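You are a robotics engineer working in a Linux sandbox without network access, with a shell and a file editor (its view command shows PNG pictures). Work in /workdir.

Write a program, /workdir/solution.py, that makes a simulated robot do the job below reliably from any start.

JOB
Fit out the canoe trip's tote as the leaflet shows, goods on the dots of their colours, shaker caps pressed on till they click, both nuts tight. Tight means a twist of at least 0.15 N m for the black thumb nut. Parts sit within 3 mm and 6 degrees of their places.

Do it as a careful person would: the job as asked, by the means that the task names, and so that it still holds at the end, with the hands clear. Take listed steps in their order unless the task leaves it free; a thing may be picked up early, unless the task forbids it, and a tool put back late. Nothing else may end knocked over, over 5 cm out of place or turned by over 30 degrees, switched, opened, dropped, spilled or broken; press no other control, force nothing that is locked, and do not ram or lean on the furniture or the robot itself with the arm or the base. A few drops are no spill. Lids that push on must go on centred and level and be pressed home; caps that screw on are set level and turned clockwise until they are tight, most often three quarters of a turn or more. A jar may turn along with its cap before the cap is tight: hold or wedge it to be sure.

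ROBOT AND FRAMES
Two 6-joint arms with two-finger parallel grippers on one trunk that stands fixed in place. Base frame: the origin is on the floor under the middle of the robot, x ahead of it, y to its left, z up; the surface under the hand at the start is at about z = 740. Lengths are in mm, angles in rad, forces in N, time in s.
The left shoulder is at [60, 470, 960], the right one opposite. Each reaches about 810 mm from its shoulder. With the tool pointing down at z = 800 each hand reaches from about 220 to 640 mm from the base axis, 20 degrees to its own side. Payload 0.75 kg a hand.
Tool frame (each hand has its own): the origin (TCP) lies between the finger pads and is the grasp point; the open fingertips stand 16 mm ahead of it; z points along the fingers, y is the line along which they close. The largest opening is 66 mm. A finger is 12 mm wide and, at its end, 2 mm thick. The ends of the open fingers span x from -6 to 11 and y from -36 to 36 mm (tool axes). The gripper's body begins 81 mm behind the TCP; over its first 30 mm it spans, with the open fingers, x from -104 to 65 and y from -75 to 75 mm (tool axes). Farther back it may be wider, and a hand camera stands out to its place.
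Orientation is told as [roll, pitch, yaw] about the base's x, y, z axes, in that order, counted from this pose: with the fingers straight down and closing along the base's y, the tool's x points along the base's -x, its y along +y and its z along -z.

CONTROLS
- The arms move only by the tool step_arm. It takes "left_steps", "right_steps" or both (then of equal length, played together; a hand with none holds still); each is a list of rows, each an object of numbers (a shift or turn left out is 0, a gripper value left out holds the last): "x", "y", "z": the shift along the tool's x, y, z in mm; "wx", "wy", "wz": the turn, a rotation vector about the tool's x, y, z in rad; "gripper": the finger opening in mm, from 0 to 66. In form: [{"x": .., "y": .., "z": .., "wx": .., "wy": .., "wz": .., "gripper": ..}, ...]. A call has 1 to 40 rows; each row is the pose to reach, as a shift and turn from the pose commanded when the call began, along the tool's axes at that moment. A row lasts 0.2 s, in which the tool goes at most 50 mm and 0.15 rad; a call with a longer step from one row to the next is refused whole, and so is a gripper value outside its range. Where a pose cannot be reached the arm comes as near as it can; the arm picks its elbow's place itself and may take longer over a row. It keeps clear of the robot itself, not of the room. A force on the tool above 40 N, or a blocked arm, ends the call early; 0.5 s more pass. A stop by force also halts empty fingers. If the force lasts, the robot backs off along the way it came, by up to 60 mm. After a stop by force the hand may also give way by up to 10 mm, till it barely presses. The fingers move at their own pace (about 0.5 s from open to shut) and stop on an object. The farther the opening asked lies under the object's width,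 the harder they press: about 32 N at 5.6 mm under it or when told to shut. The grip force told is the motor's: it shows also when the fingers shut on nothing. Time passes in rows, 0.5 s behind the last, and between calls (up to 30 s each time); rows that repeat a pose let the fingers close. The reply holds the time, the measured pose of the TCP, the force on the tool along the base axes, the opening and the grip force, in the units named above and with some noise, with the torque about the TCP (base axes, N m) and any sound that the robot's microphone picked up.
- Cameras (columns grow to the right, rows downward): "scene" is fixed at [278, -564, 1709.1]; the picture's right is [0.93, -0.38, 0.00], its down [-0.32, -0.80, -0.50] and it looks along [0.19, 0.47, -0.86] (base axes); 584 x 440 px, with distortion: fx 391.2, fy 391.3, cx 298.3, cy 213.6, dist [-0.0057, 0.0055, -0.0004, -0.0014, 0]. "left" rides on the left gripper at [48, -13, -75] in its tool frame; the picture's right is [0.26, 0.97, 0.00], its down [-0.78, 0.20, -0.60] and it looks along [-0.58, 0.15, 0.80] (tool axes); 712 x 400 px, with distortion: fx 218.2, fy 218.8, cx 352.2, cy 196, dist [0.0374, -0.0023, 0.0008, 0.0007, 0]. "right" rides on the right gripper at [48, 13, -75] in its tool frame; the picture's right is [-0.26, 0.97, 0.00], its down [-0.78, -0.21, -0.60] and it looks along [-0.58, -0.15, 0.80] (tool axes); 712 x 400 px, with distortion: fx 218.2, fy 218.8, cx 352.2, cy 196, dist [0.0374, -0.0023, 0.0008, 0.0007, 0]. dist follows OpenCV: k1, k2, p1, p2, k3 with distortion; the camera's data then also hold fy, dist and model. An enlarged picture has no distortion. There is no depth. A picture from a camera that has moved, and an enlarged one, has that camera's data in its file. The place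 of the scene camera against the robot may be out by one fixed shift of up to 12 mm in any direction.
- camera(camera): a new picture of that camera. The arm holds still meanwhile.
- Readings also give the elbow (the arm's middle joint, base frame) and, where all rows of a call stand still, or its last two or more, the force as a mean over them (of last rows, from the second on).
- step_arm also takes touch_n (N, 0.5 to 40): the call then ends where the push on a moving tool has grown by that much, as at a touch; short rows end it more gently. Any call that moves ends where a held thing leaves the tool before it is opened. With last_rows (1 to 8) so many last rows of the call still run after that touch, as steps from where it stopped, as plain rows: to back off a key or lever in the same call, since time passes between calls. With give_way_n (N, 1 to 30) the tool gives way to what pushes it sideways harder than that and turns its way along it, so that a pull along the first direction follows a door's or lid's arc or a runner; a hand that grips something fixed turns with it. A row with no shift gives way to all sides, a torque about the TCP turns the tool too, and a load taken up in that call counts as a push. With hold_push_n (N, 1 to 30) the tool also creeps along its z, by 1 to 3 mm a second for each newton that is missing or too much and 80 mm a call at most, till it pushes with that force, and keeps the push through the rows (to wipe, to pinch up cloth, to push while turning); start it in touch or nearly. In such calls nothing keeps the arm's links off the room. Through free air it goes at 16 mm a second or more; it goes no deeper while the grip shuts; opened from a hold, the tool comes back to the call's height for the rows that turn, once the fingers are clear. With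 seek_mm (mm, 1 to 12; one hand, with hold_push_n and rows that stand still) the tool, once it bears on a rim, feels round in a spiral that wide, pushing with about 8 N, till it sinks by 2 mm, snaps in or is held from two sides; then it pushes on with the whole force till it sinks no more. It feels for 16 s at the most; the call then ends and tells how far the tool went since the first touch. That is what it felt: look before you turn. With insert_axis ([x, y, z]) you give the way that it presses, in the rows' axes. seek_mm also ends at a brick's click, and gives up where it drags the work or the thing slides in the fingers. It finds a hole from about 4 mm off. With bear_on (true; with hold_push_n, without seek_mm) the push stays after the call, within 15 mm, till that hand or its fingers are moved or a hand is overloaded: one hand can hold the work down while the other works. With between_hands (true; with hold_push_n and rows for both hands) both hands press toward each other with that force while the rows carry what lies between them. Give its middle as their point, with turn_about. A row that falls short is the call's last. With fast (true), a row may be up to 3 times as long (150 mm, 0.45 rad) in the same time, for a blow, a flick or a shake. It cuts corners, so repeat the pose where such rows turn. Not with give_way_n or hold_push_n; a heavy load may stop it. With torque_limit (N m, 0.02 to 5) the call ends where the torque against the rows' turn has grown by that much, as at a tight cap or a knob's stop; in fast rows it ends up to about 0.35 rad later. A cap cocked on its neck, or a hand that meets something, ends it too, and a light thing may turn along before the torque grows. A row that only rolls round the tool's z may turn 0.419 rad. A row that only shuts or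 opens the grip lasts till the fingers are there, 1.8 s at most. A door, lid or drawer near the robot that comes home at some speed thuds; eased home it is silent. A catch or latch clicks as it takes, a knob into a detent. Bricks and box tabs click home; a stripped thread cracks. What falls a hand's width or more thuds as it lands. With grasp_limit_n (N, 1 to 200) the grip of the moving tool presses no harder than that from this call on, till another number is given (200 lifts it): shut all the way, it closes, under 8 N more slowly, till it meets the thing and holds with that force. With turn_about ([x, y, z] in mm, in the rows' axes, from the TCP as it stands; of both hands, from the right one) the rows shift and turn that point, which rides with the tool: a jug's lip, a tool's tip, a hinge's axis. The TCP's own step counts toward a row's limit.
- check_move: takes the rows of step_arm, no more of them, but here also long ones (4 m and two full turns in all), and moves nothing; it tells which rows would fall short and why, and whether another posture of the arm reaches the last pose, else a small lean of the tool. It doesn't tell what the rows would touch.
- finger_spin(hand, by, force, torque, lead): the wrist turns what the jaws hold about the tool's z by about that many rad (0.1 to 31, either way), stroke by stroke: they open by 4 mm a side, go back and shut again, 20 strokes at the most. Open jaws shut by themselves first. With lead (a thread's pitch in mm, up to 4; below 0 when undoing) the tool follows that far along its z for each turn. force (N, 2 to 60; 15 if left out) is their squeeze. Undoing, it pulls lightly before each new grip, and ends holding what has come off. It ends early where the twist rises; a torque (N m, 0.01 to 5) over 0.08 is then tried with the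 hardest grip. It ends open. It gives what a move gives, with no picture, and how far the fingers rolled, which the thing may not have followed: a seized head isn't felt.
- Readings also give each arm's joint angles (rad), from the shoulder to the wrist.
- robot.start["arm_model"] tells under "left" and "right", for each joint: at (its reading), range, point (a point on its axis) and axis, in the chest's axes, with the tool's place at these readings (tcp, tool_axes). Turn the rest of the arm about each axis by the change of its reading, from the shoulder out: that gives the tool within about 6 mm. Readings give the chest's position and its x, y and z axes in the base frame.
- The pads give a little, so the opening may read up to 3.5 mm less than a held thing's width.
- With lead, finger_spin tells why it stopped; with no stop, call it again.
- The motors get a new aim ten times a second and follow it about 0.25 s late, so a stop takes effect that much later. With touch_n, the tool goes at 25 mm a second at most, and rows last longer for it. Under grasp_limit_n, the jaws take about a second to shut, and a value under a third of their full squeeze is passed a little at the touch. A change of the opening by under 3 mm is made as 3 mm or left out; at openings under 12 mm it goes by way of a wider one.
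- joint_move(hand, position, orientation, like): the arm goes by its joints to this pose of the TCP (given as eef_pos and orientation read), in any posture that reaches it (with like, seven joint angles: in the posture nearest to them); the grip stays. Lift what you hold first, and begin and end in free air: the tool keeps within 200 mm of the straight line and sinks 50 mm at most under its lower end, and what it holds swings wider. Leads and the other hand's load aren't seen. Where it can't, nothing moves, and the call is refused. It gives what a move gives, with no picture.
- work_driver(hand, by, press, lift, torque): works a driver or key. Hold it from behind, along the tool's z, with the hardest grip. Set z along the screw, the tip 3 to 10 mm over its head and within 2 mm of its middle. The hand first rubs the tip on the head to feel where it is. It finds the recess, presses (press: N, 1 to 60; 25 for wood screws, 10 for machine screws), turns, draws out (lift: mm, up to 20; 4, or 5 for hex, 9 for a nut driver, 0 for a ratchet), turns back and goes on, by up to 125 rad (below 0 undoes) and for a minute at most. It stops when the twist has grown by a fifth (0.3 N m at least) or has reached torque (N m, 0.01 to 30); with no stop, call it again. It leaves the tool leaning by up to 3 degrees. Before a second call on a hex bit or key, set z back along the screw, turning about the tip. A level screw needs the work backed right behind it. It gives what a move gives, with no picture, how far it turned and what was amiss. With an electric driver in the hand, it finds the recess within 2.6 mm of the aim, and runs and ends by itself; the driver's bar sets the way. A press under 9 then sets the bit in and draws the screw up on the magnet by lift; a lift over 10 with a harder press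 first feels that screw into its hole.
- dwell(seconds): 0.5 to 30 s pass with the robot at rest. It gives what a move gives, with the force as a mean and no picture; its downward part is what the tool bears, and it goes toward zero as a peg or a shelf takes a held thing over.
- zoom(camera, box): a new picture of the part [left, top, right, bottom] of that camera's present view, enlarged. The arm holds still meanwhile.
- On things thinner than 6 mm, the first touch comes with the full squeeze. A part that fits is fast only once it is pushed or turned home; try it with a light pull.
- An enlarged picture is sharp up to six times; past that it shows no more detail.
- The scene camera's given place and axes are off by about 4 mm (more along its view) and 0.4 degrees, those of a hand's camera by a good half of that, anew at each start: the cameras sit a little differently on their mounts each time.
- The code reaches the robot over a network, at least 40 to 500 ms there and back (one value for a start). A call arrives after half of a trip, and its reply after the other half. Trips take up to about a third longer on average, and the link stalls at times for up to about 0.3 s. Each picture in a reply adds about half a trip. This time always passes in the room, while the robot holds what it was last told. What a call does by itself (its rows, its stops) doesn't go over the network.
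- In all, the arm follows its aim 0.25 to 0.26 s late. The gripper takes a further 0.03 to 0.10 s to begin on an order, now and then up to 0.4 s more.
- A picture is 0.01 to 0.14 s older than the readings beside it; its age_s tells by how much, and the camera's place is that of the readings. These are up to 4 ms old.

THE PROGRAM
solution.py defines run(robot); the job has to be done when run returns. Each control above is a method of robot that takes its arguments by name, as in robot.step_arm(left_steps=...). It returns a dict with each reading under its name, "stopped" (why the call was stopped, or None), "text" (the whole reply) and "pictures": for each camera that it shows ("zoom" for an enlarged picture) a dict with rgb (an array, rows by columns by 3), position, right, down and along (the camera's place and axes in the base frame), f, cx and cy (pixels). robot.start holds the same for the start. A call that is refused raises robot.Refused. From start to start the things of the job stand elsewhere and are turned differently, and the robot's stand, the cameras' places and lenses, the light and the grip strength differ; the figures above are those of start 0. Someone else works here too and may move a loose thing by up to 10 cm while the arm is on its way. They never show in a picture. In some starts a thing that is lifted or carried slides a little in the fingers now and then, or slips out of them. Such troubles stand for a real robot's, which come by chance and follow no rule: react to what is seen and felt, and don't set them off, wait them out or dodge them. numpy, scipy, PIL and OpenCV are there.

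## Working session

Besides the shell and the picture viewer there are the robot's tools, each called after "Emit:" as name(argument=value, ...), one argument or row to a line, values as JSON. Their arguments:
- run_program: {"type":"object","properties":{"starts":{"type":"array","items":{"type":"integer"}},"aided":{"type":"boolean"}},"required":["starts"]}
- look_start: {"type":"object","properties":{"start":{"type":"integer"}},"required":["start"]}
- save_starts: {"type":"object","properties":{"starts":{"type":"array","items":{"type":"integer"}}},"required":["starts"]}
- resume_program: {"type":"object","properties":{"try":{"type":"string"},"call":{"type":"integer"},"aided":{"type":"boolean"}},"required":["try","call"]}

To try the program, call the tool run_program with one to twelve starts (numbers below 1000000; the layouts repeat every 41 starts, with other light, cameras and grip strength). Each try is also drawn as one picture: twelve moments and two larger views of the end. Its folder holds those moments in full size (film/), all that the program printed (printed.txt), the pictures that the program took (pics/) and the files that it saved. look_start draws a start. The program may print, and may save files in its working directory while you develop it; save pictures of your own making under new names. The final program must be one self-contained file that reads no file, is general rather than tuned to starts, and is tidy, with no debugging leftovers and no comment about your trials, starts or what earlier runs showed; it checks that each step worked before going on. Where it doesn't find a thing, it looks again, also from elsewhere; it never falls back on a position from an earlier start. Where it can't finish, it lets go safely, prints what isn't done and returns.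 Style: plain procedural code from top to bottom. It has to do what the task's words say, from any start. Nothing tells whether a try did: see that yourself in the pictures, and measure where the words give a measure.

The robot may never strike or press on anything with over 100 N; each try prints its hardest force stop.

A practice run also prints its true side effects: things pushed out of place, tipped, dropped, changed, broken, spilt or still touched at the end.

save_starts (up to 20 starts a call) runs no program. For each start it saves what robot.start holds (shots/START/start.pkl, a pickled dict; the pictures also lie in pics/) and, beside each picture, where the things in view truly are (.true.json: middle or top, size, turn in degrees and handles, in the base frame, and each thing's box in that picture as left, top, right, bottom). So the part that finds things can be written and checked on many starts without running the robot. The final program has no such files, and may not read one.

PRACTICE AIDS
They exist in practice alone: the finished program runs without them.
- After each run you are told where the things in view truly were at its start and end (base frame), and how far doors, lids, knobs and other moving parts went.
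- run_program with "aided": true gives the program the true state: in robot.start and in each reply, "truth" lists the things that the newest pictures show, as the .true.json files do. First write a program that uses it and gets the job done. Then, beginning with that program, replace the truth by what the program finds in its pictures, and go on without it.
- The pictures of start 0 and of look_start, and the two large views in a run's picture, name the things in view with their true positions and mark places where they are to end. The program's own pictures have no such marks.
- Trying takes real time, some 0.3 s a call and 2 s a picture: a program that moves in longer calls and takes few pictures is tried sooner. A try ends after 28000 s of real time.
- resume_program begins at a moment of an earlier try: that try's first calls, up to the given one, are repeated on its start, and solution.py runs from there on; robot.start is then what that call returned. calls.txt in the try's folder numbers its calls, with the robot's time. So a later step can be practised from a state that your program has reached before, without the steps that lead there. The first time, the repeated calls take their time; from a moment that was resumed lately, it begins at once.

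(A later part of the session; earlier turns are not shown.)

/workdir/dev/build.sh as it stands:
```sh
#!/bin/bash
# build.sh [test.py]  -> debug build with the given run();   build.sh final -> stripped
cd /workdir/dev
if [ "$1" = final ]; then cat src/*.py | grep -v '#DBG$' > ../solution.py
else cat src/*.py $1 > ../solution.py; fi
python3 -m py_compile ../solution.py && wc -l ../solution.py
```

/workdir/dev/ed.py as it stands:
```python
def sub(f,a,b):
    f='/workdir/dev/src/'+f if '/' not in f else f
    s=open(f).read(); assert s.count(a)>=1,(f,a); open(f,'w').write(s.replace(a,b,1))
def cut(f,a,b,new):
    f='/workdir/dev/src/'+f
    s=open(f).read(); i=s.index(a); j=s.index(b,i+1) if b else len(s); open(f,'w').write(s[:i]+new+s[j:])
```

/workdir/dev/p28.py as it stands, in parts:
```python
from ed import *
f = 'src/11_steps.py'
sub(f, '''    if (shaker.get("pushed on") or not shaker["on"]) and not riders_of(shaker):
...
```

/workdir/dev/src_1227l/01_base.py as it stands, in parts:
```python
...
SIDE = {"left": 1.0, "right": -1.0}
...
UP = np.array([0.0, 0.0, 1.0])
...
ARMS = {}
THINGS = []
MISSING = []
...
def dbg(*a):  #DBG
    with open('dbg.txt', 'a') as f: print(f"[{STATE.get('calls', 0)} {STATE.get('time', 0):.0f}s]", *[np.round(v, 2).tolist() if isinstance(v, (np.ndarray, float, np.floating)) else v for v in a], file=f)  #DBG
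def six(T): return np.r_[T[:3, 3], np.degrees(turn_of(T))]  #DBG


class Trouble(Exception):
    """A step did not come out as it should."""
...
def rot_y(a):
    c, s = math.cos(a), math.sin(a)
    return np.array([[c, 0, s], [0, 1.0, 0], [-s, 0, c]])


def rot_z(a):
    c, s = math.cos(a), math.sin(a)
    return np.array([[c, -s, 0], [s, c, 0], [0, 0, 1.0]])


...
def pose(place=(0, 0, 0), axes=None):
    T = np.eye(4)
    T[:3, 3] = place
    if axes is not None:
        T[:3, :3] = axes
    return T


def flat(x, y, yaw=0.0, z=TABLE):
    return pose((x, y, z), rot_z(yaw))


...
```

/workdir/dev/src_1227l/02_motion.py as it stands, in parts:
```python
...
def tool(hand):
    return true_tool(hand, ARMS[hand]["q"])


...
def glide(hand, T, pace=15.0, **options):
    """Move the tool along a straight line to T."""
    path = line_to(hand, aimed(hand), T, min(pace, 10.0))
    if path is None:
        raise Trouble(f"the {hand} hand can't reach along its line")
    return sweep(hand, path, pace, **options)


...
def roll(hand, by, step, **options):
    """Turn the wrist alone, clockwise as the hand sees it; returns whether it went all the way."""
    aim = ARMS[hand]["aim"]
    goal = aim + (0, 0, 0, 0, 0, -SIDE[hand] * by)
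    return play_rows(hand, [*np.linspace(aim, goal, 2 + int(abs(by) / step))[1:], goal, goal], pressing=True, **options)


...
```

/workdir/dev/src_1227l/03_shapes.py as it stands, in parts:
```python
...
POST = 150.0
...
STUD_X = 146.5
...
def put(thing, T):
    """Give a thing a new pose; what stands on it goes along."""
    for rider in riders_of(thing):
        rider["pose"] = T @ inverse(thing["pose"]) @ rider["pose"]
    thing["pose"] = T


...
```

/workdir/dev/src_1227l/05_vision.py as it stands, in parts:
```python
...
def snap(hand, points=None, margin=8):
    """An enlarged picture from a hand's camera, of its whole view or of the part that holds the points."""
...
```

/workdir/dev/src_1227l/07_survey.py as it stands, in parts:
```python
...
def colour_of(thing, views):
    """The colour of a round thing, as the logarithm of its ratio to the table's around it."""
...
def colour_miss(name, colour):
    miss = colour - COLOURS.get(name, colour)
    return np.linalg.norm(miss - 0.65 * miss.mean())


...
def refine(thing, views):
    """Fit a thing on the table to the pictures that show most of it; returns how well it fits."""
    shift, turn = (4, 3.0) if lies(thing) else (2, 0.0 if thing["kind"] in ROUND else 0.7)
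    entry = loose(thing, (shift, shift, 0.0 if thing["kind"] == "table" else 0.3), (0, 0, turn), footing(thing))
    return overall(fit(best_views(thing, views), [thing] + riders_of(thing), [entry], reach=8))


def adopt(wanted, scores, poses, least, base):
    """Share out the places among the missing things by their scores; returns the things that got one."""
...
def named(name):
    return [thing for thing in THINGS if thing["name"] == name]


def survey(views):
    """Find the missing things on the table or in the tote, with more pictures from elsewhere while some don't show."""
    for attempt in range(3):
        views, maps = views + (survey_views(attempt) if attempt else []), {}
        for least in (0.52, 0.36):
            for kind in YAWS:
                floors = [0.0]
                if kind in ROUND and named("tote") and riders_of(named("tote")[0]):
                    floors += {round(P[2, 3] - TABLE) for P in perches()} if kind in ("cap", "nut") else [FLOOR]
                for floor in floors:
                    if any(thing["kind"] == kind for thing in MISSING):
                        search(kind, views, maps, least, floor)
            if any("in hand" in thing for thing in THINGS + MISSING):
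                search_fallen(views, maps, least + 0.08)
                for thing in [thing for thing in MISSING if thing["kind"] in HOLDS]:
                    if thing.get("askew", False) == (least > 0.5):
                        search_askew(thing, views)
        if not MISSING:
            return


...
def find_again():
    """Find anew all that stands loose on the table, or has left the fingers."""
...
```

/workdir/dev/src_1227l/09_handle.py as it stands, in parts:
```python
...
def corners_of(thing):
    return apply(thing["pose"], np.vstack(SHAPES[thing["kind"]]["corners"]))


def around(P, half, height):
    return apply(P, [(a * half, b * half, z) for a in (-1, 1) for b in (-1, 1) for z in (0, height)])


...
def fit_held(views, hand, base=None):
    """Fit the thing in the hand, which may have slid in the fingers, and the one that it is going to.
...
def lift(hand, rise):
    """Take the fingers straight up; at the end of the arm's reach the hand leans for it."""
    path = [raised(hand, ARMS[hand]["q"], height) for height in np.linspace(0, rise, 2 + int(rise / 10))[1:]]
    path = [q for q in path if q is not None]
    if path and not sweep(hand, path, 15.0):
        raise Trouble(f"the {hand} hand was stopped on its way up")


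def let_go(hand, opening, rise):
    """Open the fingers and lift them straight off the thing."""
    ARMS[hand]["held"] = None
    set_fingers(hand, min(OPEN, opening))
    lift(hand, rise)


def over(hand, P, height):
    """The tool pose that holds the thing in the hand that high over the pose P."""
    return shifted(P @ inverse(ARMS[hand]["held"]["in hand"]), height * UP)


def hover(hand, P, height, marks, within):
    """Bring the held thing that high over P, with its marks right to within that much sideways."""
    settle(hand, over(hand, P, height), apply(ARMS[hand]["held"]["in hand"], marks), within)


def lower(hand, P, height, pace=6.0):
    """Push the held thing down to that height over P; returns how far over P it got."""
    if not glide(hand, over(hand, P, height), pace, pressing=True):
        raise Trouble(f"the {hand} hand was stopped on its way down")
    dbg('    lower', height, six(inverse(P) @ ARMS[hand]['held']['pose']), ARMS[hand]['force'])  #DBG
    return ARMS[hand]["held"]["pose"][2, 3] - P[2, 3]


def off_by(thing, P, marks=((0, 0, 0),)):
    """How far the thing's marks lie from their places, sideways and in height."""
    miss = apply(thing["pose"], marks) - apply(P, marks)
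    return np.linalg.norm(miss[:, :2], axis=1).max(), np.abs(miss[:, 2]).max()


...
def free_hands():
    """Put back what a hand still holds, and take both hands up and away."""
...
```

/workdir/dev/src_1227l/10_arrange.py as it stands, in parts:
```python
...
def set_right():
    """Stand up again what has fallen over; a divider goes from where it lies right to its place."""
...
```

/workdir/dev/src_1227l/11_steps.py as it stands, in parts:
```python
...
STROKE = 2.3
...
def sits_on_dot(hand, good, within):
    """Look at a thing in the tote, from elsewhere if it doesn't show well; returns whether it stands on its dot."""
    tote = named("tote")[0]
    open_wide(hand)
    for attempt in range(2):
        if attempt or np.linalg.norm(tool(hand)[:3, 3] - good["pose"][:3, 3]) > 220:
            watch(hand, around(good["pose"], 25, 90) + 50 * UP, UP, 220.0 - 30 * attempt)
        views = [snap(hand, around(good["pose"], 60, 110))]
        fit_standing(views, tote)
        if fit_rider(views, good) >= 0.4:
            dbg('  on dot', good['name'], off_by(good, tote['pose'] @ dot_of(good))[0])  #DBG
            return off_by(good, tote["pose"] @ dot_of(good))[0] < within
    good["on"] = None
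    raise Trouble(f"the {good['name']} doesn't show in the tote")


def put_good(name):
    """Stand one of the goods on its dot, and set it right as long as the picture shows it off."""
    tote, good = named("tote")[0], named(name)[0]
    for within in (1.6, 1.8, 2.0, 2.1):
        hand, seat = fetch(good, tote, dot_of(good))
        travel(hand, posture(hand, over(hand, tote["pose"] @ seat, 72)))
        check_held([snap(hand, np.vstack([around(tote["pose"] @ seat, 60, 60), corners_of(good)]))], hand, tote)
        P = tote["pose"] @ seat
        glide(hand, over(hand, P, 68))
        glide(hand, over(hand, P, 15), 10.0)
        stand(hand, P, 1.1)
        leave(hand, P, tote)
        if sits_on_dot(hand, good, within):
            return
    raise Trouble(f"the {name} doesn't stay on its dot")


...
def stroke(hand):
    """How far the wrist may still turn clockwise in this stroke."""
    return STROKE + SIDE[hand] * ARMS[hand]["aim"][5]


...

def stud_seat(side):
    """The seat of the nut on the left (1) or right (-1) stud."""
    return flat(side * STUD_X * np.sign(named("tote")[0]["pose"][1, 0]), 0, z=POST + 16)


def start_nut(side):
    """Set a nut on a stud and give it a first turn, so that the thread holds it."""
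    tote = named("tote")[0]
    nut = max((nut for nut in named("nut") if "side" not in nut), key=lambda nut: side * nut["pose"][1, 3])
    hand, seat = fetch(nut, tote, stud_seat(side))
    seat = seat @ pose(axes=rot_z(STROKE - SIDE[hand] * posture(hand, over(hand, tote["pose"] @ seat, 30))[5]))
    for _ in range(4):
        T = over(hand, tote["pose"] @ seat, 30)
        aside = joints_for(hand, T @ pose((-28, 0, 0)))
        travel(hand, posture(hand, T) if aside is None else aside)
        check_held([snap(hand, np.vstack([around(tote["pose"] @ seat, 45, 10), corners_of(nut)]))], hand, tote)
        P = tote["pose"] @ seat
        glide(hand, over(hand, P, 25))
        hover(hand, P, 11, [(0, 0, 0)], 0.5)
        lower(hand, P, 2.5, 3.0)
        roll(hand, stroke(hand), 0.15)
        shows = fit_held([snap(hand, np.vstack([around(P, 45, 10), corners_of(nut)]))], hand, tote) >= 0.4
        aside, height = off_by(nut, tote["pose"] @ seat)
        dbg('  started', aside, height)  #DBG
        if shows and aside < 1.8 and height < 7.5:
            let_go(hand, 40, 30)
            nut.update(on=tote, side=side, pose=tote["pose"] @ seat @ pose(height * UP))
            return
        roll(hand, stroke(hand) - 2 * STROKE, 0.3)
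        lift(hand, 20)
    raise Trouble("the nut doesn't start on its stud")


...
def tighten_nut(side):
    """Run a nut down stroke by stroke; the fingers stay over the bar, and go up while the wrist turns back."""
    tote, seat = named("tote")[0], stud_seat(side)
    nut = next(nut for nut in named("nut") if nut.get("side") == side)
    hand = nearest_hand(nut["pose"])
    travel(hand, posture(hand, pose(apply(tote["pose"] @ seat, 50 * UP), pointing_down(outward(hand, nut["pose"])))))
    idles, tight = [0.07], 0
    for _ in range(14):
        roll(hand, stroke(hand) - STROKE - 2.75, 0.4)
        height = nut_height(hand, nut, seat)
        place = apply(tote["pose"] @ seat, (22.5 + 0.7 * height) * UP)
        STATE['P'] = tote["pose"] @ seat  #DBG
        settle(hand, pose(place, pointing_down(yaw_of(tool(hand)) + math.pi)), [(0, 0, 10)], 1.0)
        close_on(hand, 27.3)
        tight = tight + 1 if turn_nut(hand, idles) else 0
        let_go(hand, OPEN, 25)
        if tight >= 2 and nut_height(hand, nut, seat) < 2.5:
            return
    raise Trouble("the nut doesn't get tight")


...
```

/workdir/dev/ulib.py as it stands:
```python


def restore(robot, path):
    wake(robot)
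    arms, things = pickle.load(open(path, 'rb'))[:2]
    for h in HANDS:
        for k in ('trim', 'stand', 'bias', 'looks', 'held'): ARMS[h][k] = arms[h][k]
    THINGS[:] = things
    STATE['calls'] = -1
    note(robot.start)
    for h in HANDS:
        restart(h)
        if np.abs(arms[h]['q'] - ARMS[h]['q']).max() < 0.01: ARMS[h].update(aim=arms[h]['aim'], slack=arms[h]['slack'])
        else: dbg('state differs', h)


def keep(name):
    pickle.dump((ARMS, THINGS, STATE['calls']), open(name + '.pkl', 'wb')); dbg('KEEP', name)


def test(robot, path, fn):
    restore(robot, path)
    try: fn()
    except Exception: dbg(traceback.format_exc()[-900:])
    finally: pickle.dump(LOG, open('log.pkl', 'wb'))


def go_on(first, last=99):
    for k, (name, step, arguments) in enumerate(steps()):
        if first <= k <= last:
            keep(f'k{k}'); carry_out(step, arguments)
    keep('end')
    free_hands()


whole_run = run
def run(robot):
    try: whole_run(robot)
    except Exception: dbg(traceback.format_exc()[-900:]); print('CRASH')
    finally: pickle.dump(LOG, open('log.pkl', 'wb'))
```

```bash
cd /workdir/dev; cat > p29.py <<'EOF'
from ed import *
f = 'src/11_steps.py'
seat = '''def stud_seat(side):
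    """The seat of the nut on the left (1) or right (-1) stud."""
    return flat(side * STUD_X * np.sign(named("tote")[0]["pose"][1, 0]), 0, z=POST + 16)


'''
sub(f, seat, '')
sub(f, '''    tote = named("tote")[0]
    nut = max((nut for nut in named("nut") if "side" not in nut)''', '''    tote = named("tote")[0]
    if nut_on(side):
        return
    nut = max((nut for nut in named("nut") if "side" not in nut)''')
cut(f, '''        P = tote["pose"] @ seat
        glide(hand, over(hand, P, 25))
''', '''        lift(hand, 20)
    raise Trouble("the nut doesn't start''', '''        dbg('  in hand', six(nut['in hand']))  #DBG
        if math.acos(min(1.0, abs(nut["in hand"][2, 2]))) > 0.08:
            raise Trouble("the nut has tilted in the fingers")
        P = tote["pose"] @ seat
        glide(hand, over(hand, P, 25))
        hover(hand, P, 11, [(0, 0, 0)], 0.5)
        if lower(hand, P, 2.5, 3.0) < 10:
            roll(hand, stroke(hand), 0.15)
            shows = fit_held([snap(hand, np.vstack([around(P, 45, 10), corners_of(nut)]))], hand, tote) >= 0.4
            aside, height = off_by(nut, tote["pose"] @ seat)
            dbg('  started', aside, height)  #DBG
            if shows and aside < 1.8 and height < 7.5:
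                let_go(hand, 40, 30)
                nut.update(on=tote, side=side, pose=tote["pose"] @ seat @ pose(height * UP))
                return
            roll(hand, stroke(hand) - 2 * STROKE, 0.3)
''')
sub(f, '''    tote, seat = named("tote")[0], stud_seat(side)
    nut = next(nut for nut in named("nut") if nut.get("side") == side)
''', '''    tote, seat, nut = named("tote")[0], stud_seat(side), nut_on(side)
''')
g = 'src/07_survey.py'
sub(g, '''def survey(views):
''', seat + '''def nut_on(side):
    return next((nut for nut in named("nut") if nut.get("side") == side), None)


def search_stud(side, views):
    """Look for a missing nut on a stud, where it may have stayed behind."""
    tote, wanted = named("tote")[0], [thing for thing in MISSING if thing["kind"] == "nut"][:1]
    if wanted and not nut_on(side):
        trials = [dict(wanted[0], pose=tote["pose"] @ stud_seat(side) @ pose(height * UP)) for height in (2, 5, 8)]
        scores = [refine(trial, views) - 0.6 * max(0.0, colour_miss("nut", colour_of(trial, views)) - 0.3)
                  for trial in trials]
        dbg('    stud', side, np.array(scores), [refine(t, views) for t in trials], colour_of(trials[1], views))  #DBG
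        for nut in adopt(wanted, scores, [[trial["pose"]] for trial in trials], 0.45, tote):
            nut["side"] = side


def survey(views):
''')
sub(g, '''            if any("in hand" in thing for thing in THINGS + MISSING):
''', '''            for side in SIDE.values() if any(bar["on"] for bar in named("bar")) else ():
                search_stud(side, views)
            if any("in hand" in thing for thing in THINGS + MISSING):
''')
EOF
cat ed.py; python3 p29.py; grep -n "def start_nut" -A36 src/11_steps.py; grep -n "COLOURS" -A4 src/0[1-7]*.py | head -12; grep -n "^SIDE" src/*.py; grep -n '"bar"' src/*.py | cut -c1-170
```

```text
def sub(f,a,b):
    f='/workdir/dev/src/'+f if '/' not in f else f
    s=open(f).read(); assert s.count(a)>=1,(f,a); open(f,'w').write(s.replace(a,b,1))
def cut(f,a,b,new):
    f='/workdir/dev/src/'+f
    s=open(f).read(); i=s.index(a); j=s.index(b,i+1) if b else len(s); open(f,'w').write(s[:i]+new+s[j:])
192:def start_nut(side):
193-    """Set a nut on a stud and give it a first turn, so that the thread holds it."""
194-    tote = named("tote")[0]
195-    if nut_on(side):
196-        return
197-    nut = max((nut for nut in named("nut") if "side" not in nut), key=lambda nut: side * nut["pose"][1, 3])
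198-    hand, seat = fetch(nut, tote, stud_seat(side))
199-    seat = seat @ pose(axes=rot_z(STROKE - SIDE[hand] * posture(hand, over(hand, tote["pose"] @ seat, 30))[5]))
200-    for _ in range(4):
201-        T = over(hand, tote["pose"] @ seat, 30)
202-        aside = joints_for(hand, T @ pose((-28, 0, 0)))
203-        travel(hand, posture(hand, T) if aside is None else aside)
204-        check_held([snap(hand, np.vstack([around(tote["pose"] @ seat, 45, 10), corners_of(nut)]))], hand, tote)
205-        P = tote["pose"] @ seat
206-        glide(hand, over(hand, P, 25))
207-        hover(hand, P, 11, [(0, 0, 0)], 0.5)
208-        lower(hand, P, 2.5, 3.0)
209-        roll(hand, stroke(hand), 0.15)
210-        shows = fit_held([snap(hand, np.vstack([around(P, 45, 10), corners_of(nut)]))], hand, tote) >= 0.4
211-        aside, height = off_by(nut, tote["pose"] @ seat)
212-        dbg('  started', aside, height)  #DBG
213-        if shows and aside < 1.8 and height < 7.5:
214-            let_go(hand, 40, 30)
215-            nut.update(on=tote, side=side, pose=tote["pose"] @ seat @ pose(height * UP))
216-            return
217-        roll(hand, stroke(hand) - 2 * STROKE, 0.3)
218-        lift(hand, 20)
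219-    raise Trouble("the nut doesn't start on its stud")
220-
221-
222-def nut_height(hand, nut, seat):
223-    """Look at a nut on its stud; returns how high it stands over its seat."""
224-    tote = named("tote")[0]
225-    open_wide(hand)
226-    views = [snap(hand, around(tote["pose"] @ seat, 45, 22))]
227-    fit_standing(views, tote)
228-    nut["pose"] = tote["pose"] @ seat @ pose(off_by(nut, tote["pose"] @ seat)[1] * UP)
src/07_survey.py:33:COLOURS = {
src/07_survey.py-34-    "oil flask": (0.17, 0.02, -0.80), "syrup flask": (0.11, -0.39, -0.92), "soap flask": (-0.63, -0.31, -0.02),
src/07_survey.py-35-    "match tin": (-0.34, -0.34, -0.35), "salt shaker": (0.04, 0.01, -0.02), "pepper shaker": (-0.96, -0.99, -1.0),
src/07_survey.py-36-    "cinnamon shaker": (-0.28, -0.71, -1.02), "chili shaker": (-0.15, -0.94, -1.02),
src/07_survey.py-37-    "cap": (-0.70, -0.20, -0.52), "nut": (-0.75, -0.78, -0.75),
--
src/07_survey.py:118:    miss = colour - COLOURS.get(name, colour)
src/07_survey.py-119-    return np.linalg.norm(miss - 0.65 * miss.mean())
src/07_survey.py-120-
src/07_survey.py-121-
src/07_survey.py-122-def has_room(thing, T):
src/01_base.py:19:SIDE = {"left": 1.0, "right": -1.0}
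src/03_shapes.py:138:SIDE_WALL = block((-700, 700), (-800, -698), (0, 800))
src/03_shapes.py:150:    "bar": bar_shape(),
src/07_survey.py:30:YAWS = {"table": (2, 0.25), "leaflet": (20, 1), "tote": (60, 1.5), "rack": (15, 1), "bar": (90, 1.5),
src/07_survey.py:32:SPANS = {"long divider": (134, 30), "short divider": (68, 30), "bar": (150, 11)}
src/07_survey.py:46:    "bar": {14: np.vstack([edge((-134, y, 0), (134, y, 0)) for y in (-11, 11)]
src/07_survey.py:293:        return [T for P in rectangles(views, near, *SPANS[kind]) for quarter in (range(4) if kind == "bar" else (1, 3))
src/07_survey.py:294:                for T in [P @ pose(axes=rot_x(quarter * math.pi / 2))] if kind != "bar" or T[2, 2] > -0.3]
src/07_survey.py:361:    MISSING.extend([new_thing("table"), new_thing("leaflet"), rack, new_thing("bar")])
src/08_plan.py:8:    "bar": ((-80, -50, -25, 0, 25, 50, 80), (9.5,), 24.0, 16.0, 41.0),
src/08_plan.py:33:        for cant in (0.0, -0.2, 0.2) if kind == "bar" and abs(lean) < 0.5 else (0.0,):
src/08_plan.py:178:    tops = {"capped shaker": (0,), "tin": (0,), "bar": (-50, 0, 50)}
src/09_handle.py:25:    entry = loose(thing, (doubt, doubt, 0.3 if thing["kind"] == "bar" else 0.8), (0.15, 0.15, turn))
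src/10_arrange.py:3:LOW = ("bar", "cap", "nut")
src/10_arrange.py:56:    targets = [seat_site({"kind": kind}, tote, seat, around_it) for kind, seat in jobs + [("bar", flat(0, 0, 0, POST))]]
src/10_arrange.py:108:        onward = plan and (best_carry(spot, target, limit - plan["cost"]) if thing["kind"] == "bar" else {"cost": 0.0})
src/10_arrange.py:213:    starts, tries = [thing["pose"]] + [upside_down(thing)] * (thing["kind"] != "bar"), []
src/10_arrange.py:259:        if thing["kind"] != "bar":
src/11_steps.py:151:    slot_in(named("bar")[0], flat(0, 0, z=POST), STUD_X, [STUD - POST])Traceback (most recent call last):
  File "/workdir/dev/p29.py", line 15, in <module>
    cut(f, '''        P = tote["pose"] @ seat
    ~~~^^^^^^^^^^^^^^^^^^^^^^^^^^^^^^^^^^^^^^
            glide(hand, over(hand, P, 25))
            ^^^^^^^^^^^^^^^^^^^^^^^^^^^^^^
    ...<16 lines>...
                roll(hand, stroke(hand) - 2 * STROKE, 0.3)
                ^^^^^^^^^^^^^^^^^^^^^^^^^^^^^^^^^^^^^^^^^^
    ''')
    ^^^^
  File "/workdir/dev/ed.py", line 6, in cut
    s=open(f).read(); i=s.index(a); j=s.index(b,i+1) if b else len(s); open(f,'w').write(s[:i]+new+s[j:])
      ~~~~^^^
FileNotFoundError: [Errno 2] No such file or directory: '/workdir/dev/src/src/11_steps.py'
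```

```bash
cd /workdir/dev; cat > p30.py <<'EOF'
from ed import *
f = '11_steps.py'
seat = '''def stud_seat(side):
    """The seat of the nut on the left (1) or right (-1) stud."""
    return flat(side * STUD_X * np.sign(named("tote")[0]["pose"][1, 0]), 0, z=POST + 16)


'''
cut(f, '''        P = tote["pose"] @ seat
        glide(hand, over(hand, P, 25))
''', '''        lift(hand, 20)
    raise Trouble("the nut doesn't start''', '''        dbg('  in hand', six(nut['in hand']))  #DBG
        if abs(nut["in hand"][2, 2]) < math.cos(0.08):
            raise Trouble("the nut has tilted in the fingers")
        P = tote["pose"] @ seat
        glide(hand, over(hand, P, 25))
        hover(hand, P, 11, [(0, 0, 0)], 0.5)
        if lower(hand, P, 2.5, 3.0) < 10:
            roll(hand, stroke(hand), 0.15)
            shows = fit_held([snap(hand, np.vstack([around(P, 45, 10), corners_of(nut)]))], hand, tote) >= 0.4
            aside, height = off_by(nut, tote["pose"] @ seat)
            dbg('  started', aside, height)  #DBG
            if shows and aside < 1.8 and height < 7.5:
                let_go(hand, 40, 30)
                nut.update(on=tote, side=side, pose=tote["pose"] @ seat @ pose(height * UP))
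                return
            roll(hand, stroke(hand) - 2 * STROKE, 0.3)
''')
sub(f, '''    tote, seat = named("tote")[0], stud_seat(side)
    nut = next(nut for nut in named("nut") if nut.get("side") == side)
''', '''    tote, seat, nut = named("tote")[0], stud_seat(side), nut_on(side)
''')
g = '07_survey.py'
sub(g, '''def survey(views):
''', seat + '''def nut_on(side):
    return next((nut for nut in named("nut") if nut.get("side") == side), None)


def search_stud(side, views):
    """Look for a missing nut on a stud over the bar, where it may have stayed behind."""
    wanted = [thing for thing in MISSING if thing["kind"] == "nut"][:1]
    if wanted and named("tote") and any(bar["on"] for bar in named("bar")) and not nut_on(side):
        tote = named("tote")[0]
        trials = [dict(wanted[0], pose=tote["pose"] @ stud_seat(side) @ pose(height * UP)) for height in (2, 5, 8)]
        scores = [refine(trial, views) - 0.6 * max(0.0, colour_miss("nut", colour_of(trial, views)) - 0.3)
                  for trial in trials]
        dbg('    stud', side, np.array(scores), np.array([refine(dict(t), views) for t in trials]), colour_of(trials[1], views))  #DBG
        for nut in adopt(wanted, scores, [[trial["pose"]] for trial in trials], 0.45, tote):
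            nut.update(side=side, askew=False)


def survey(views):
''')
sub(g, '''            if any("in hand" in thing for thing in THINGS + MISSING):
''', '''            for side in SIDE.values():
                search_stud(side, views)
            if any("in hand" in thing for thing in THINGS + MISSING):
''')
EOF
python3 p30.py; grep -n "def start_nut" -A36 src/11_steps.py; grep -n "askew" src/*.py | grep -v "def \|fit_askew" | cut -c1-160; ./build.sh ulib.py
```

```text
192:def start_nut(side):
193-    """Set a nut on a stud and give it a first turn, so that the thread holds it."""
194-    tote = named("tote")[0]
195-    if nut_on(side):
196-        return
197-    nut = max((nut for nut in named("nut") if "side" not in nut), key=lambda nut: side * nut["pose"][1, 3])
198-    hand, seat = fetch(nut, tote, stud_seat(side))
199-    seat = seat @ pose(axes=rot_z(STROKE - SIDE[hand] * posture(hand, over(hand, tote["pose"] @ seat, 30))[5]))
200-    for _ in range(4):
201-        T = over(hand, tote["pose"] @ seat, 30)
202-        aside = joints_for(hand, T @ pose((-28, 0, 0)))
203-        travel(hand, posture(hand, T) if aside is None else aside)
204-        check_held([snap(hand, np.vstack([around(tote["pose"] @ seat, 45, 10), corners_of(nut)]))], hand, tote)
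205-        dbg('  in hand', six(nut['in hand']))  #DBG
206-        if abs(nut["in hand"][2, 2]) < math.cos(0.08):
207-            raise Trouble("the nut has tilted in the fingers")
208-        P = tote["pose"] @ seat
209-        glide(hand, over(hand, P, 25))
210-        hover(hand, P, 11, [(0, 0, 0)], 0.5)
211-        if lower(hand, P, 2.5, 3.0) < 10:
212-            roll(hand, stroke(hand), 0.15)
213-            shows = fit_held([snap(hand, np.vstack([around(P, 45, 10), corners_of(nut)]))], hand, tote) >= 0.4
214-            aside, height = off_by(nut, tote["pose"] @ seat)
215-            dbg('  started', aside, height)  #DBG
216-            if shows and aside < 1.8 and height < 7.5:
217-                let_go(hand, 40, 30)
218-                nut.update(on=tote, side=side, pose=tote["pose"] @ seat @ pose(height * UP))
219-                return
220-            roll(hand, stroke(hand) - 2 * STROKE, 0.3)
221-        lift(hand, 20)
222-    raise Trouble("the nut doesn't start on its stud")
223-
224-
225-def nut_height(hand, nut, seat):
226-    """Look at a nut on its stud; returns how high it stands over its seat."""
227-    tote = named("tote")[0]
228-    open_wide(hand)
src/07_survey.py:215:        thing["askew"] = True
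src/07_survey.py:321:        if keep == 1: dbg('    askew', thing['name'], [(round(float(t['score']), 2), middle_of(t)[:3, 3].round().tolist(), round(math.degre
src/07_survey.py:324:        thing["askew"] = True
src/07_survey.py:354:            nut.update(side=side, askew=False)
src/07_survey.py:374:                    if thing.get("askew", False) == (least > 0.5):
src/07_survey.py:375:                        search_askew(thing, views)
src/08_plan.py:132:    """The best hand and grip for a thing that lies askew, with the opening and the width; None if there is none.
src/08_plan.py:163:    return (pick_plan(thing, among) if thing.get("askew") else best_carry(place, place)) is not None
src/09_handle.py:122:    if thing.get("askew"):
src/09_handle.py:130:        dbg('    askew fit', np.array([s for s, _ in tries]), six(inverse(first) @ thing['pose']))  #DBG
src/09_handle.py:140:    """Look at the thing and grip it where it is that wide, from right above or, if it is askew, along the fingers."""
src/09_handle.py:141:    arm, way = ARMS[hand], -(thing["pose"] @ grip)[:3, 2] if thing.get("askew") else UP
src/09_handle.py:148:    if thing.get("askew"):
src/09_handle.py:258:    thing["askew"] = True
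src/09_handle.py:276:                thing["askew"] = False
src/09_handle.py:315:            arm["held"]["askew"] = True
src/10_arrange.py:207:    """Look at a thing that has fallen from near, to tell its top from its foot and whether it is askew."""
src/10_arrange.py:226:    thing["askew"] = "divider" in thing["kind"] or tilt_of(thing["pose"]) > 0.06 or thing["pose"][2, 3] > TABLE + 4
src/10_arrange.py:230:    """Lift a thing that lies askew, in whatever grip a hand can get on it; returns that hand."""
src/10_arrange.py:246:        if thing.get("askew"):
src/10_arrange.py:248:        if thing.get("askew") and "divider" not in thing["kind"]:
src/10_arrange.py:255:    A wooden thing that is still hemmed in counts as askew from then on, so that any grip will do.
src/10_arrange.py:264:        if near and not other.get("askew") and can_take(other) and can_take(thing, other):
src/10_arrange.py:266:    if thing.get("on") or thing.get("askew"):
src/10_arrange.py:270:    thing["askew"] = True
src/10_arrange.py:277:        if thing.get("askew"):
src/11_steps.py:284:            if MISSING and not any(thing.get("askew") for thing in loose_things()):
2914 ../solution.py
```

Emit:
run_program(
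  starts=[348,389],
)

```text
start 348: the program ran to its end; ended at 2278 s after 1106 calls; force stops 0; side effects: none; picture: runs/076_start348/film.png
truly, at the start (base frame, mm): plywood tote middle [420.0, 73.0, 828.0], turned -88.0 degrees; long divider middle [420.0, 270.0, 778.0], turned 0.0 degrees; short divider middle [420.0, 310.0, 778.0], turned 0.0 degrees; short divider middle [420.0, 350.0, 778.0], turned 0.0 degrees; short divider middle [420.0, 390.0, 778.0], turned 0.0 degrees; salt shaker middle [630.0, -284.0, 782.0], turned 86.0 degrees; pepper shaker middle [381.0, -360.0, 782.0], turned -157.0 degrees; cinnamon shaker middle [549.0, -366.0, 782.0], turned 65.0 degrees; chili shaker middle [561.0, 88.0, 782.0], turned 5.0 degrees; oil flask middle [687.0, -182.0, 797.0], turned 7.0 degrees; syrup flask middle [562.0, -93.0, 797.0], turned -15.0 degrees; soap flask middle [549.0, -227.0, 797.0], turned -63.0 degrees; match tin middle [372.0, -214.0, 787.0], turned -17.0 degrees; carrying bar middle [273.0, 37.0, 748.0], turned -99.0 degrees; shaker cap middle [451.0, -240.0, 747.0], turned 103.0 degrees; shaker cap middle [295.0, -419.0, 747.0], turned 77.0 degrees
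truly, at the end (base frame, mm): plywood tote middle [420.0, 73.0, 828.0], turned -89.0 degrees; long divider middle [420.0, 72.0, 779.0], turned -89.0 degrees; short divider middle [422.0, 7.0, 779.0], turned 1.0 degrees; short divider middle [420.0, 72.0, 779.0], turned 1.0 degrees; short divider middle [419.0, 139.0, 779.0], turned 1.0 degrees; salt shaker middle [385.0, 170.0, 791.0], turned 176.0 degrees; pepper shaker middle [386.0, 104.0, 791.0], turned -107.0 degrees; cinnamon shaker middle [388.0, 39.0, 791.0], turned 107.0 degrees; chili shaker middle [390.0, -27.0, 791.0], turned -5.0 degrees; oil flask middle [450.0, 172.0, 806.0], turned 47.0 degrees; syrup flask middle [453.0, 107.0, 806.0], turned -4.0 degrees; soap flask middle [455.0, 40.0, 806.0], turned -43.0 degrees; match tin middle [455.0, -25.0, 796.0], turned -57.0 degrees; carrying bar middle [421.0, 72.0, 898.0], turned -89.0 degrees; shaker cap middle [388.0, 39.0, 831.0], turned 125.0 degrees; shaker cap middle [385.0, 170.0, 831.0], turned 124.0 degrees
Mishap: the salt shaker isn't where it was.

start 389: the program ran to its end; ended at 1879 s after 902 calls; force stops 0; side effects: none; picture: runs/076_start389/film.png
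truly, at the start (base frame, mm): plywood tote middle [420.0, 73.0, 828.0], turned -88.0 degrees; long divider middle [420.0, 270.0, 778.0], turned 0.0 degrees; short divider middle [420.0, 310.0, 778.0], turned 0.0 degrees; short divider middle [420.0, 350.0, 778.0], turned 0.0 degrees; short divider middle [420.0, 390.0, 778.0], turned 0.0 degrees; salt shaker middle [630.0, -284.0, 782.0], turned 86.0 degrees; pepper shaker middle [381.0, -360.0, 782.0], turned -157.0 degrees; cinnamon shaker middle [549.0, -366.0, 782.0], turned 65.0 degrees; chili shaker middle [561.0, 88.0, 782.0], turned 5.0 degrees; oil flask middle [687.0, -182.0, 797.0], turned 7.0 degrees; syrup flask middle [562.0, -93.0, 797.0], turned -15.0 degrees; soap flask middle [549.0, -227.0, 797.0], turned -63.0 degrees; match tin middle [372.0, -214.0, 787.0], turned -17.0 degrees; carrying bar middle [273.0, 37.0, 748.0], turned -99.0 degrees; shaker cap middle [451.0, -240.0, 747.0], turned 103.0 degrees; shaker cap middle [295.0, -419.0, 747.0], turned 77.0 degrees
truly, at the end (base frame, mm): plywood tote middle [421.0, 74.0, 828.0], turned -88.0 degrees; long divider middle [421.0, 73.0, 779.0], turned -88.0 degrees; short divider middle [422.0, 7.0, 779.0], turned 2.0 degrees; short divider middle [421.0, 73.0, 779.0], turned 2.0 degrees; short divider middle [419.0, 139.0, 779.0], turned 2.0 degrees; salt shaker middle [385.0, 172.0, 791.0], turned -133.0 degrees; pepper shaker middle [386.0, 105.0, 791.0], turned -106.0 degrees; cinnamon shaker middle [388.0, 40.0, 791.0], turned 106.0 degrees; chili shaker middle [390.0, -26.0, 791.0], turned -4.0 degrees; oil flask middle [451.0, 172.0, 806.0], turned 48.0 degrees; syrup flask middle [453.0, 108.0, 806.0], turned -4.0 degrees;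 soap flask middle [454.0, 42.0, 806.0], turned -42.0 degrees; match tin middle [456.0, -25.0, 796.0], turned -66.0 degrees; carrying bar middle [421.0, 73.0, 898.0], turned -88.0 degrees; shaker cap middle [388.0, 40.0, 831.0], turned 135.0 degrees; shaker cap middle [385.0, 172.0, 831.0], turned 137.0 degrees
```

```bash
cd /workdir/runs; for s in 348 389; do echo == $s; awk '/KEEP k19/,/KEEP k21/' 076_start$s/dbg.txt | cut -c1-175 | head -60; done
```

```text
== 348
[769 1571s] KEEP k19
[769 1571s] plan nut left 0.0 0.0 True [280.13, -72.41, 740.0]
[773 1587s]     fit nut 0.64 191 moved [-0.9, -0.4, -0.03, -0.0, -0.08, 0.0]
[778 1596s]     settle left 3 0.67 [-0.39]
[779 1599s]   gripped nut 26.0 [-0.01, 1.1, 0.6, 0.18, 0.02, -0.37]
[783 1610s]     held nut [0.59, 155.0] 0.0 slid [0.12, 0.11, 0.33, -0.04, -0.39, 0.0] base [0.12, 0.11, 0.33, -0.04, -0.39, 0.0]
[783 1610s]     held nut [0.6, 155.0] 0.0 slid [0.11, 0.11, 0.33, -0.07, -0.4, -0.0] base [-0.0, 0.0, 0.0, -0.03, -0.01, -0.0]
[785 1616s]     settle left 2 1.14 [-0.71]
[786 1618s]     lower -3 [0.75, 0.26, 0.91, 0.14, -0.18, -0.05] [-1.1, 3.9, 6.6]
[788 1620s] plan nut right 0.32 0.0 False [423.12, -73.37, 906.83]
[791 1631s]     fit nut 0.69 192 moved [-0.03, 0.9, 0.66, 0.05, -0.03, 0.0]
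[794 1636s]     settle right 1 0.42 [-0.13]
[795 1638s]   gripped nut 26.8 [1.49, -0.81, 1.5, 0.26, 0.02, -0.05]
[799 1650s]     held nut [0.91, 144.0] 0.69 slid [-0.03, 0.12, 0.25, 0.12, -0.6, -0.0] base [1.05, -0.05, -0.97, 0.07, -0.06, 0.28]
[799 1650s]   in hand [-1.62, 0.15, 19.73, -0.08, 179.37, -0.22]
[802 1656s]     settle right 2 0.53 [0.16]
[803 1657s]     lower 2.5 [0.41, 0.05, 6.98, 0.01, 0.22, -0.13] [-0.3, -0.5, 7.0]
[806 1666s]     held nut [0.81, 138.0] 0.71 slid [0.23, 0.1, -0.59, 0.2, -0.07, 0.0] base [0.01, -0.02, -0.53, -0.05, -0.02, 0.03]
[806 1666s]   started 0.6 5.78
[808 1668s] KEEP k20
[808 1668s] plan nut left 0.32 0.0 False [418.02, 219.98, 905.19]
[812 1678s]     fit nut 0.63 191 moved [0.14, -0.04, 0.06, -0.02, -0.07, 0.0]
[816 1685s]     settle left 2 0.41 [0.44]
[817 1688s]   gripped nut 26.8 [0.67, 0.09, 1.98, -0.08, -0.11, 0.27]
[820 1697s]     held nut [0.95, 155.0] 0.67 slid [0.02, 0.16, 0.51, -0.02, -0.39, -0.0] base [0.15, -0.84, 0.12, 0.12, 0.13, -0.06]
[820 1697s]   in hand [-0.67, 0.15, 19.52, 0.42, 179.72, 0.1]
[823 1703s]     settle left 2 0.19 [0.52]
[824 1704s]     lower 2.5 [0.76, 0.29, 6.42, 0.06, 0.28, -0.2] [-1.8, 1.9, 11.6]
[827 1713s]     held nut [0.82, 129.0] 0.68 slid [0.01, -0.01, 0.02, 0.02, 0.1, 0.0] base [0.17, 0.34, 0.13, 0.14, 0.18, 0.04]
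[827 1713s]   started 0.76 5.19
[829 1716s] KEEP k21
== 389
[623 1246s] KEEP k19
[623 1246s] plan nut left 0.0 0.0 True [281.4, 27.71, 740.0]
[627 1259s]     fit nut 0.58 188 moved [-0.63, -0.55, -0.25, 0.01, -0.03, -0.0]
[630 1264s]     settle left 1 0.27 [-0.64]
[631 1267s]   gripped nut 26.2 [0.27, 1.21, 0.86, 0.1, -0.01, -0.17]
[634 1276s]     held nut [0.69, 157.0] 0.0 slid [0.16, 0.03, 0.16, -0.03, -0.48, -0.0] base [0.16, 0.03, 0.16, -0.03, -0.48, -0.0]
[636 1280s]     settle left 2 0.88 [-0.05]
[637 1282s]     lower -3 [-1.06, -0.17, 0.13, -0.12, 0.17, -0.16] [-3.8, 4.8, 7.0]
[639 1285s] plan nut right 0.32 0.0 False [424.13, -73.08, 907.0]
[642 1296s]     fit nut 0.7 191 moved [-0.81, 0.45, 0.16, -0.01, -0.03, -0.0]
[646 1303s]     settle right 2 0.28 [-0.37]
[647 1305s]   gripped nut 26.8 [0.43, -0.32, 3.86, 0.4, 0.21, 0.13]
[650 1315s]     held nut [0.95, 152.0] 0.73 slid [-1.75, -0.12, 0.07, 0.07, -0.82, 0.01] base [0.26, -0.2, -0.98, 0.23, 0.2, 0.2]
[650 1315s]   in hand [-2.34, -0.06, 17.2, 0.2, 178.97, -0.52]
[661 1339s]     settle right 10 0.29 [0.62]
[662 1340s]     lower 2.5 [0.17, -0.13, 6.91, 0.14, 0.32, 0.28] [1.0, 1.5, 10.6]
[665 1349s]     held nut [0.84, 145.0] 0.82 slid [-0.55, 0.02, -0.22, 0.19, -0.54, 0.0] base [0.68, -0.12, -0.2, 0.19, 0.09, 0.18]
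[665 1349s]   started 0.64 5.23
[667 1352s] KEEP k20
[667 1352s] plan nut left 0.32 0.0 False [418.33, 218.93, 906.77]
[671 1362s]     fit nut 0.58 189 moved [-0.07, -0.16, 0.01, 0.0, -0.1, 0.0]
[676 1371s]     settle left 3 0.32 [-0.28]
[677 1374s]   gripped nut 27.0 [2.06, 0.58, 2.34, -0.2, 0.49, -0.01]
[680 1383s]     held nut [0.94, 168.0] 0.78 slid [1.22, -0.03, 0.08, -0.14, 0.05, -0.0] base [0.51, -0.61, 0.14, 0.22, 0.15, -0.07]
[680 1383s]   in hand [-1.0, -0.04, 18.73, -0.02, 179.56, 0.09]
[683 1389s]     settle left 2 0.18 [-0.44]
[684 1390s]     lower 2.5 [1.26, -0.23, 6.36, 0.02, 0.11, 0.31] [-1.9, 2.1, 12.7]
[687 1399s]     held nut [0.87, 141.0] 0.74 slid [0.0, 0.01, -0.06, 0.06, 0.15, 0.0] base [0.26, 0.09, -0.14, -0.16, 0.54, -0.09]
[687 1399s]   started 1.26 5.78
[689 1402s] KEEP k21
```

```bash
cd /workdir/dev; cat > u74.py <<'EOF'


def again():
    nut = min(named('nut'), key=lambda nut: nut['pose'][1, 3])
    nut['in hand'] = pose((0, 0, 19), rot_y(math.pi)); nut['pose'] = tool('right') @ nut['in hand']; ARMS['right']['held'] = nut
    tote = named('tote')[0]
    put(tote, pose((*tote['pose'][:2, 3], 0)) @ pose((6, 1, 0), rot_z(0.045)) @ pose((*-tote['pose'][:2, 3], 0)) @ tote['pose'])
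    free_hands(); find_again(); set_right()
    go_on(19)


def run(robot): test(robot, '/workdir/runs/076_start348/k19.pkl', again)
EOF
./build.sh "ulib.py u74.py"
```

```text
2926 ../solution.py
```

Emit:
resume_program(
  try="075_start348",
  call=788,
)

```text
start 348: the program ran to its end; ended at 2302 s after 298 calls; force stops 0; side effects: none; picture: runs/077_start348/film.png
truly, at the start (base frame, mm): plywood tote middle [420.0, 73.0, 828.0], turned -88.0 degrees; long divider middle [420.0, 270.0, 778.0], turned 0.0 degrees; short divider middle [420.0, 310.0, 778.0], turned 0.0 degrees; short divider middle [420.0, 350.0, 778.0], turned 0.0 degrees; short divider middle [420.0, 390.0, 778.0], turned 0.0 degrees; salt shaker middle [630.0, -284.0, 782.0], turned 86.0 degrees; pepper shaker middle [381.0, -360.0, 782.0], turned -157.0 degrees; cinnamon shaker middle [549.0, -366.0, 782.0], turned 65.0 degrees; chili shaker middle [561.0, 88.0, 782.0], turned 5.0 degrees; oil flask middle [687.0, -182.0, 797.0], turned 7.0 degrees; syrup flask middle [562.0, -93.0, 797.0], turned -15.0 degrees; soap flask middle [549.0, -227.0, 797.0], turned -63.0 degrees; match tin middle [372.0, -214.0, 787.0], turned -17.0 degrees; carrying bar middle [273.0, 37.0, 748.0], turned -99.0 degrees; shaker cap middle [451.0, -240.0, 747.0], turned 103.0 degrees; shaker cap middle [295.0, -419.0, 747.0], turned 77.0 degrees
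truly, at the end (base frame, mm): plywood tote middle [426.0, 72.0, 828.0], turned -87.0 degrees; long divider middle [426.0, 72.0, 779.0], turned -87.0 degrees; short divider middle [430.0, 6.0, 779.0], turned 3.0 degrees; short divider middle [426.0, 72.0, 779.0], turned 3.0 degrees; short divider middle [423.0, 138.0, 779.0], turned 3.0 degrees; salt shaker middle [387.0, 168.0, 791.0], turned -135.0 degrees; pepper shaker middle [391.0, 103.0, 791.0], turned -94.0 degrees; cinnamon shaker middle [396.0, 37.0, 791.0], turned 110.0 degrees; chili shaker middle [399.0, -28.0, 791.0], turned -2.0 degrees; oil flask middle [454.0, 173.0, 806.0], turned -152.0 degrees; syrup flask middle [458.0, 108.0, 806.0], turned -2.0 degrees; soap flask middle [461.0, 42.0, 806.0], turned -41.0 degrees; match tin middle [464.0, -24.0, 796.0], turned -64.0 degrees; carrying bar middle [427.0, 73.0, 898.0], turned -87.0 degrees; shaker cap middle [396.0, 37.0, 831.0], turned 127.0 degrees; shaker cap middle [387.0, 168.0, 831.0], turned 120.0 degrees
```

```bash
cd /workdir/runs; cut -c1-190 077_start348/dbg.txt | grep -v "settle\|turned\|fit tote" | head -80
```

```text
[0 1680s] state differs left
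[0 1680s] state differs right
[48 1744s]     search nut 0.0 [0.6800000071525574]
[48 1744s]     search nut 106 []
[48 1744s]     search nut 99 []
[48 1744s]     search nut 167 []
[48 1744s]     stud 1.0 [0.15, 0.09, 0.0] [0.29, 0.24, 0.15] [0.20999999344348907, 0.05999999865889549, -0.05999999865889549]
[48 1744s]     stud -1.0 [0.55, 0.81, 0.72] [0.56, 0.84, 0.76] [-0.46000000834465027, -0.4699999988079071, -0.4399999976158142]
[48 1744s] KEEP k19
[48 1744s] KEEP k20
[48 1744s] plan nut left 0.32 0.0 False [418.29, 219.84, 907.14]
[50 1753s]     fit nut 0.67 191 moved [0.12, -0.45, 0.06, -0.03, -0.1, -0.0]
[56 1765s]   gripped nut 26.8 [-0.14, 0.07, 0.33, -0.28, -0.25, -0.22]
[59 1774s]     held nut [0.94, 161.0] 0.71 slid [0.16, 0.04, 0.0, -0.15, -0.32, -0.0] base [0.61, -1.31, 0.82, -0.21, 0.08, 0.08]
[59 1774s]   in hand [0.33, 0.02, 20.67, -0.35, 179.93, 0.21]
[64 1784s]     lower 2.5 [-0.03, 0.48, 5.6, 0.32, 0.03, 0.03] [-0.9, 0.3, 9.8]
[67 1792s]     held nut [0.8, 138.0] 0.61 slid [-0.02, 0.05, -0.36, 0.05, 1.11, -0.0] base [-0.09, 0.24, -1.07, -0.24, 0.49, -0.13]
[67 1792s]   started 1.48 6.64
[69 1795s] KEEP k21
[75 1812s]   nut height 0.69 [0.02, 0.67, 6.35]
[87 1841s]   nut height 0.76 [0.14, -0.59, 5.13]
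[98 1866s]   nut height 0.72 [0.07, -0.59, 4.68]
[109 1891s]   nut height 0.72 [0.03, -0.57, 4.09]
[122 1921s]   nut height 0.72 [-0.04, -0.63, 3.06]
[134 1948s]   nut height 0.72 [-0.02, -0.63, 2.21]
[146 1977s]   nut height 0.74 [-0.07, -0.46, 1.64]
[158 2005s]   nut height 0.78 [-0.08, -0.38, 1.16]
[162 2014s]   !! right ['stopped in row 6 (right hand): the torque grew by the amount asked; the commanded pose is now the measured one']
[170 2026s]     twists [0.1, 0.14, 0.2, 0.19, 0.22, 0.23, 0.18, 0.16] 0.08
[174 2030s]   nut height 0.73 [-0.08, -0.26, 1.12]
[178 2038s]   !! right ['stopped in row 3 (right hand): the torque grew by the amount asked; the commanded pose is now the measured one']
[182 2044s]     twists [0.17, 0.19, 0.25, 0.32] 0.08
[185 2047s]   nut height 0.8 [-0.06, -0.49, 0.74]
[185 2047s] KEEP k22
[192 2064s]   nut height 0.82 [-0.17, -0.66, 5.68]
[206 2097s]   nut height 0.8 [-0.26, -0.78, 4.73]
[220 2131s]   nut height 0.77 [-0.31, -0.82, 3.91]
[231 2158s]   nut height 0.72 [-0.43, -0.91, 2.74]
[243 2186s]   nut height 0.75 [-0.26, -0.67, 2.62]
[255 2214s]   nut height 0.75 [-0.19, -0.56, 1.81]
[267 2243s]   nut height 0.73 [-0.18, -0.63, 1.0]
[272 2258s]   !! left ['stopped in row 11 (left hand): the torque grew by the amount asked; the commanded pose is now the measured one']
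[276 2264s]     twists [0.17, 0.17, 0.22, 0.29] 0.07
[281 2271s]   nut height 0.72 [-0.1, -0.65, 0.44]
[286 2282s]   !! left ['stopped in row 3 (left hand): the torque grew by the amount asked; the commanded pose is now the measured one']
[293 2292s]     twists [0.18, 0.19, 0.24, 0.26, 0.26, 0.27, 0.08] 0.07
[296 2295s]   nut height 0.77 [0.04, -0.55, 0.81]
[296 2295s] KEEP end
```

```bash
cd /workdir/dev; ./build.sh final; python3 lint.py | head -8; cp -r src src_1227m; cp ../solution.py final_1227m.py; diff final_1227l.py final_1227m.py
```

```text
2821 ../solution.py
undefined []
long []
>120: 0
def spacing 34
def spacing 2404
def spacing 2776
[]
['xyz', 'force', 'x', 'y', 'z', 'wx', 'wy', 'wz', 'stopped', 'out of reach', 'snap', 'right palm', ' palm', 'stable', 'pictures', 'zoom', 'down', 'along', 'position', 'jac', 'clip', 'there is no place for the tote where the hands reach all of it', 'no hand can slide the tote', 'the nut has tilted in the fingers', 'the long divider', 'the check of the goods', 'the bar', 'starting', 'tightening', 'a step keeps failing']
1576a1577,1597
> def stud_seat(side):
>     """The seat of the nut on the left (1) or right (-1) stud."""
>     return flat(side * STUD_X * np.sign(named("tote")[0]["pose"][1, 0]), 0, z=POST + 16)
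> 
> 
> def nut_on(side):
>     return next((nut for nut in named("nut") if nut.get("side") == side), None)
> 
> 
> def search_stud(side, views):
>     """Look for a missing nut on a stud over the bar, where it may have stayed behind."""
>     wanted = [thing for thing in MISSING if thing["kind"] == "nut"][:1]
>     if wanted and named("tote") and any(bar["on"] for bar in named("bar")) and not nut_on(side):
>         tote = named("tote")[0]
>         trials = [dict(wanted[0], pose=tote["pose"] @ stud_seat(side) @ pose(height * UP)) for height in (2, 5, 8)]
>         scores = [refine(trial, views) - 0.6 * max(0.0, colour_miss("nut", colour_of(trial, views)) - 0.3)
>                   for trial in trials]
>         for nut in adopt(wanted, scores, [[trial["pose"]] for trial in trials], 0.45, tote):
>             nut.update(side=side, askew=False)
> 
> 
1588a1610,1611
>             for side in SIDE.values():
>                 search_stud(side, views)
2688,2692d2710
< def stud_seat(side):
<     """The seat of the nut on the left (1) or right (-1) stud."""
<     return flat(side * STUD_X * np.sign(named("tote")[0]["pose"][1, 0]), 0, z=POST + 16)
< 
< 
2695a2714,2715
>     if nut_on(side):
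>         return
2703a2724,2725
>         if abs(nut["in hand"][2, 2]) < math.cos(0.08):
>             raise Trouble("the nut has tilted in the fingers")
2707,2715c2729,2737
<         lower(hand, P, 2.5, 3.0)
<         roll(hand, stroke(hand), 0.15)
<         shows = fit_held([snap(hand, np.vstack([around(P, 45, 10), corners_of(nut)]))], hand, tote) >= 0.4
<         aside, height = off_by(nut, tote["pose"] @ seat)
<         if shows and aside < 1.8 and height < 7.5:
<             let_go(hand, 40, 30)
<             nut.update(on=tote, side=side, pose=tote["pose"] @ seat @ pose(height * UP))
<             return
<         roll(hand, stroke(hand) - 2 * STROKE, 0.3)
---
>         if lower(hand, P, 2.5, 3.0) < 10:
>             roll(hand, stroke(hand), 0.15)
>             shows = fit_held([snap(hand, np.vstack([around(P, 45, 10), corners_of(nut)]))], hand, tote) >= 0.4
>             aside, height = off_by(nut, tote["pose"] @ seat)
>             if shows and aside < 1.8 and height < 7.5:
>                 let_go(hand, 40, 30)
>                 nut.update(on=tote, side=side, pose=tote["pose"] @ seat @ pose(height * UP))
>                 return
>             roll(hand, stroke(hand) - 2 * STROKE, 0.3)
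2735,2736c2757
<     tote, seat = named("tote")[0], stud_seat(side)
<     nut = next(nut for nut in named("nut") if nut.get("side") == side)
---
>     tote, seat, nut = named("tote")[0], stud_seat(side), nut_on(side)
```

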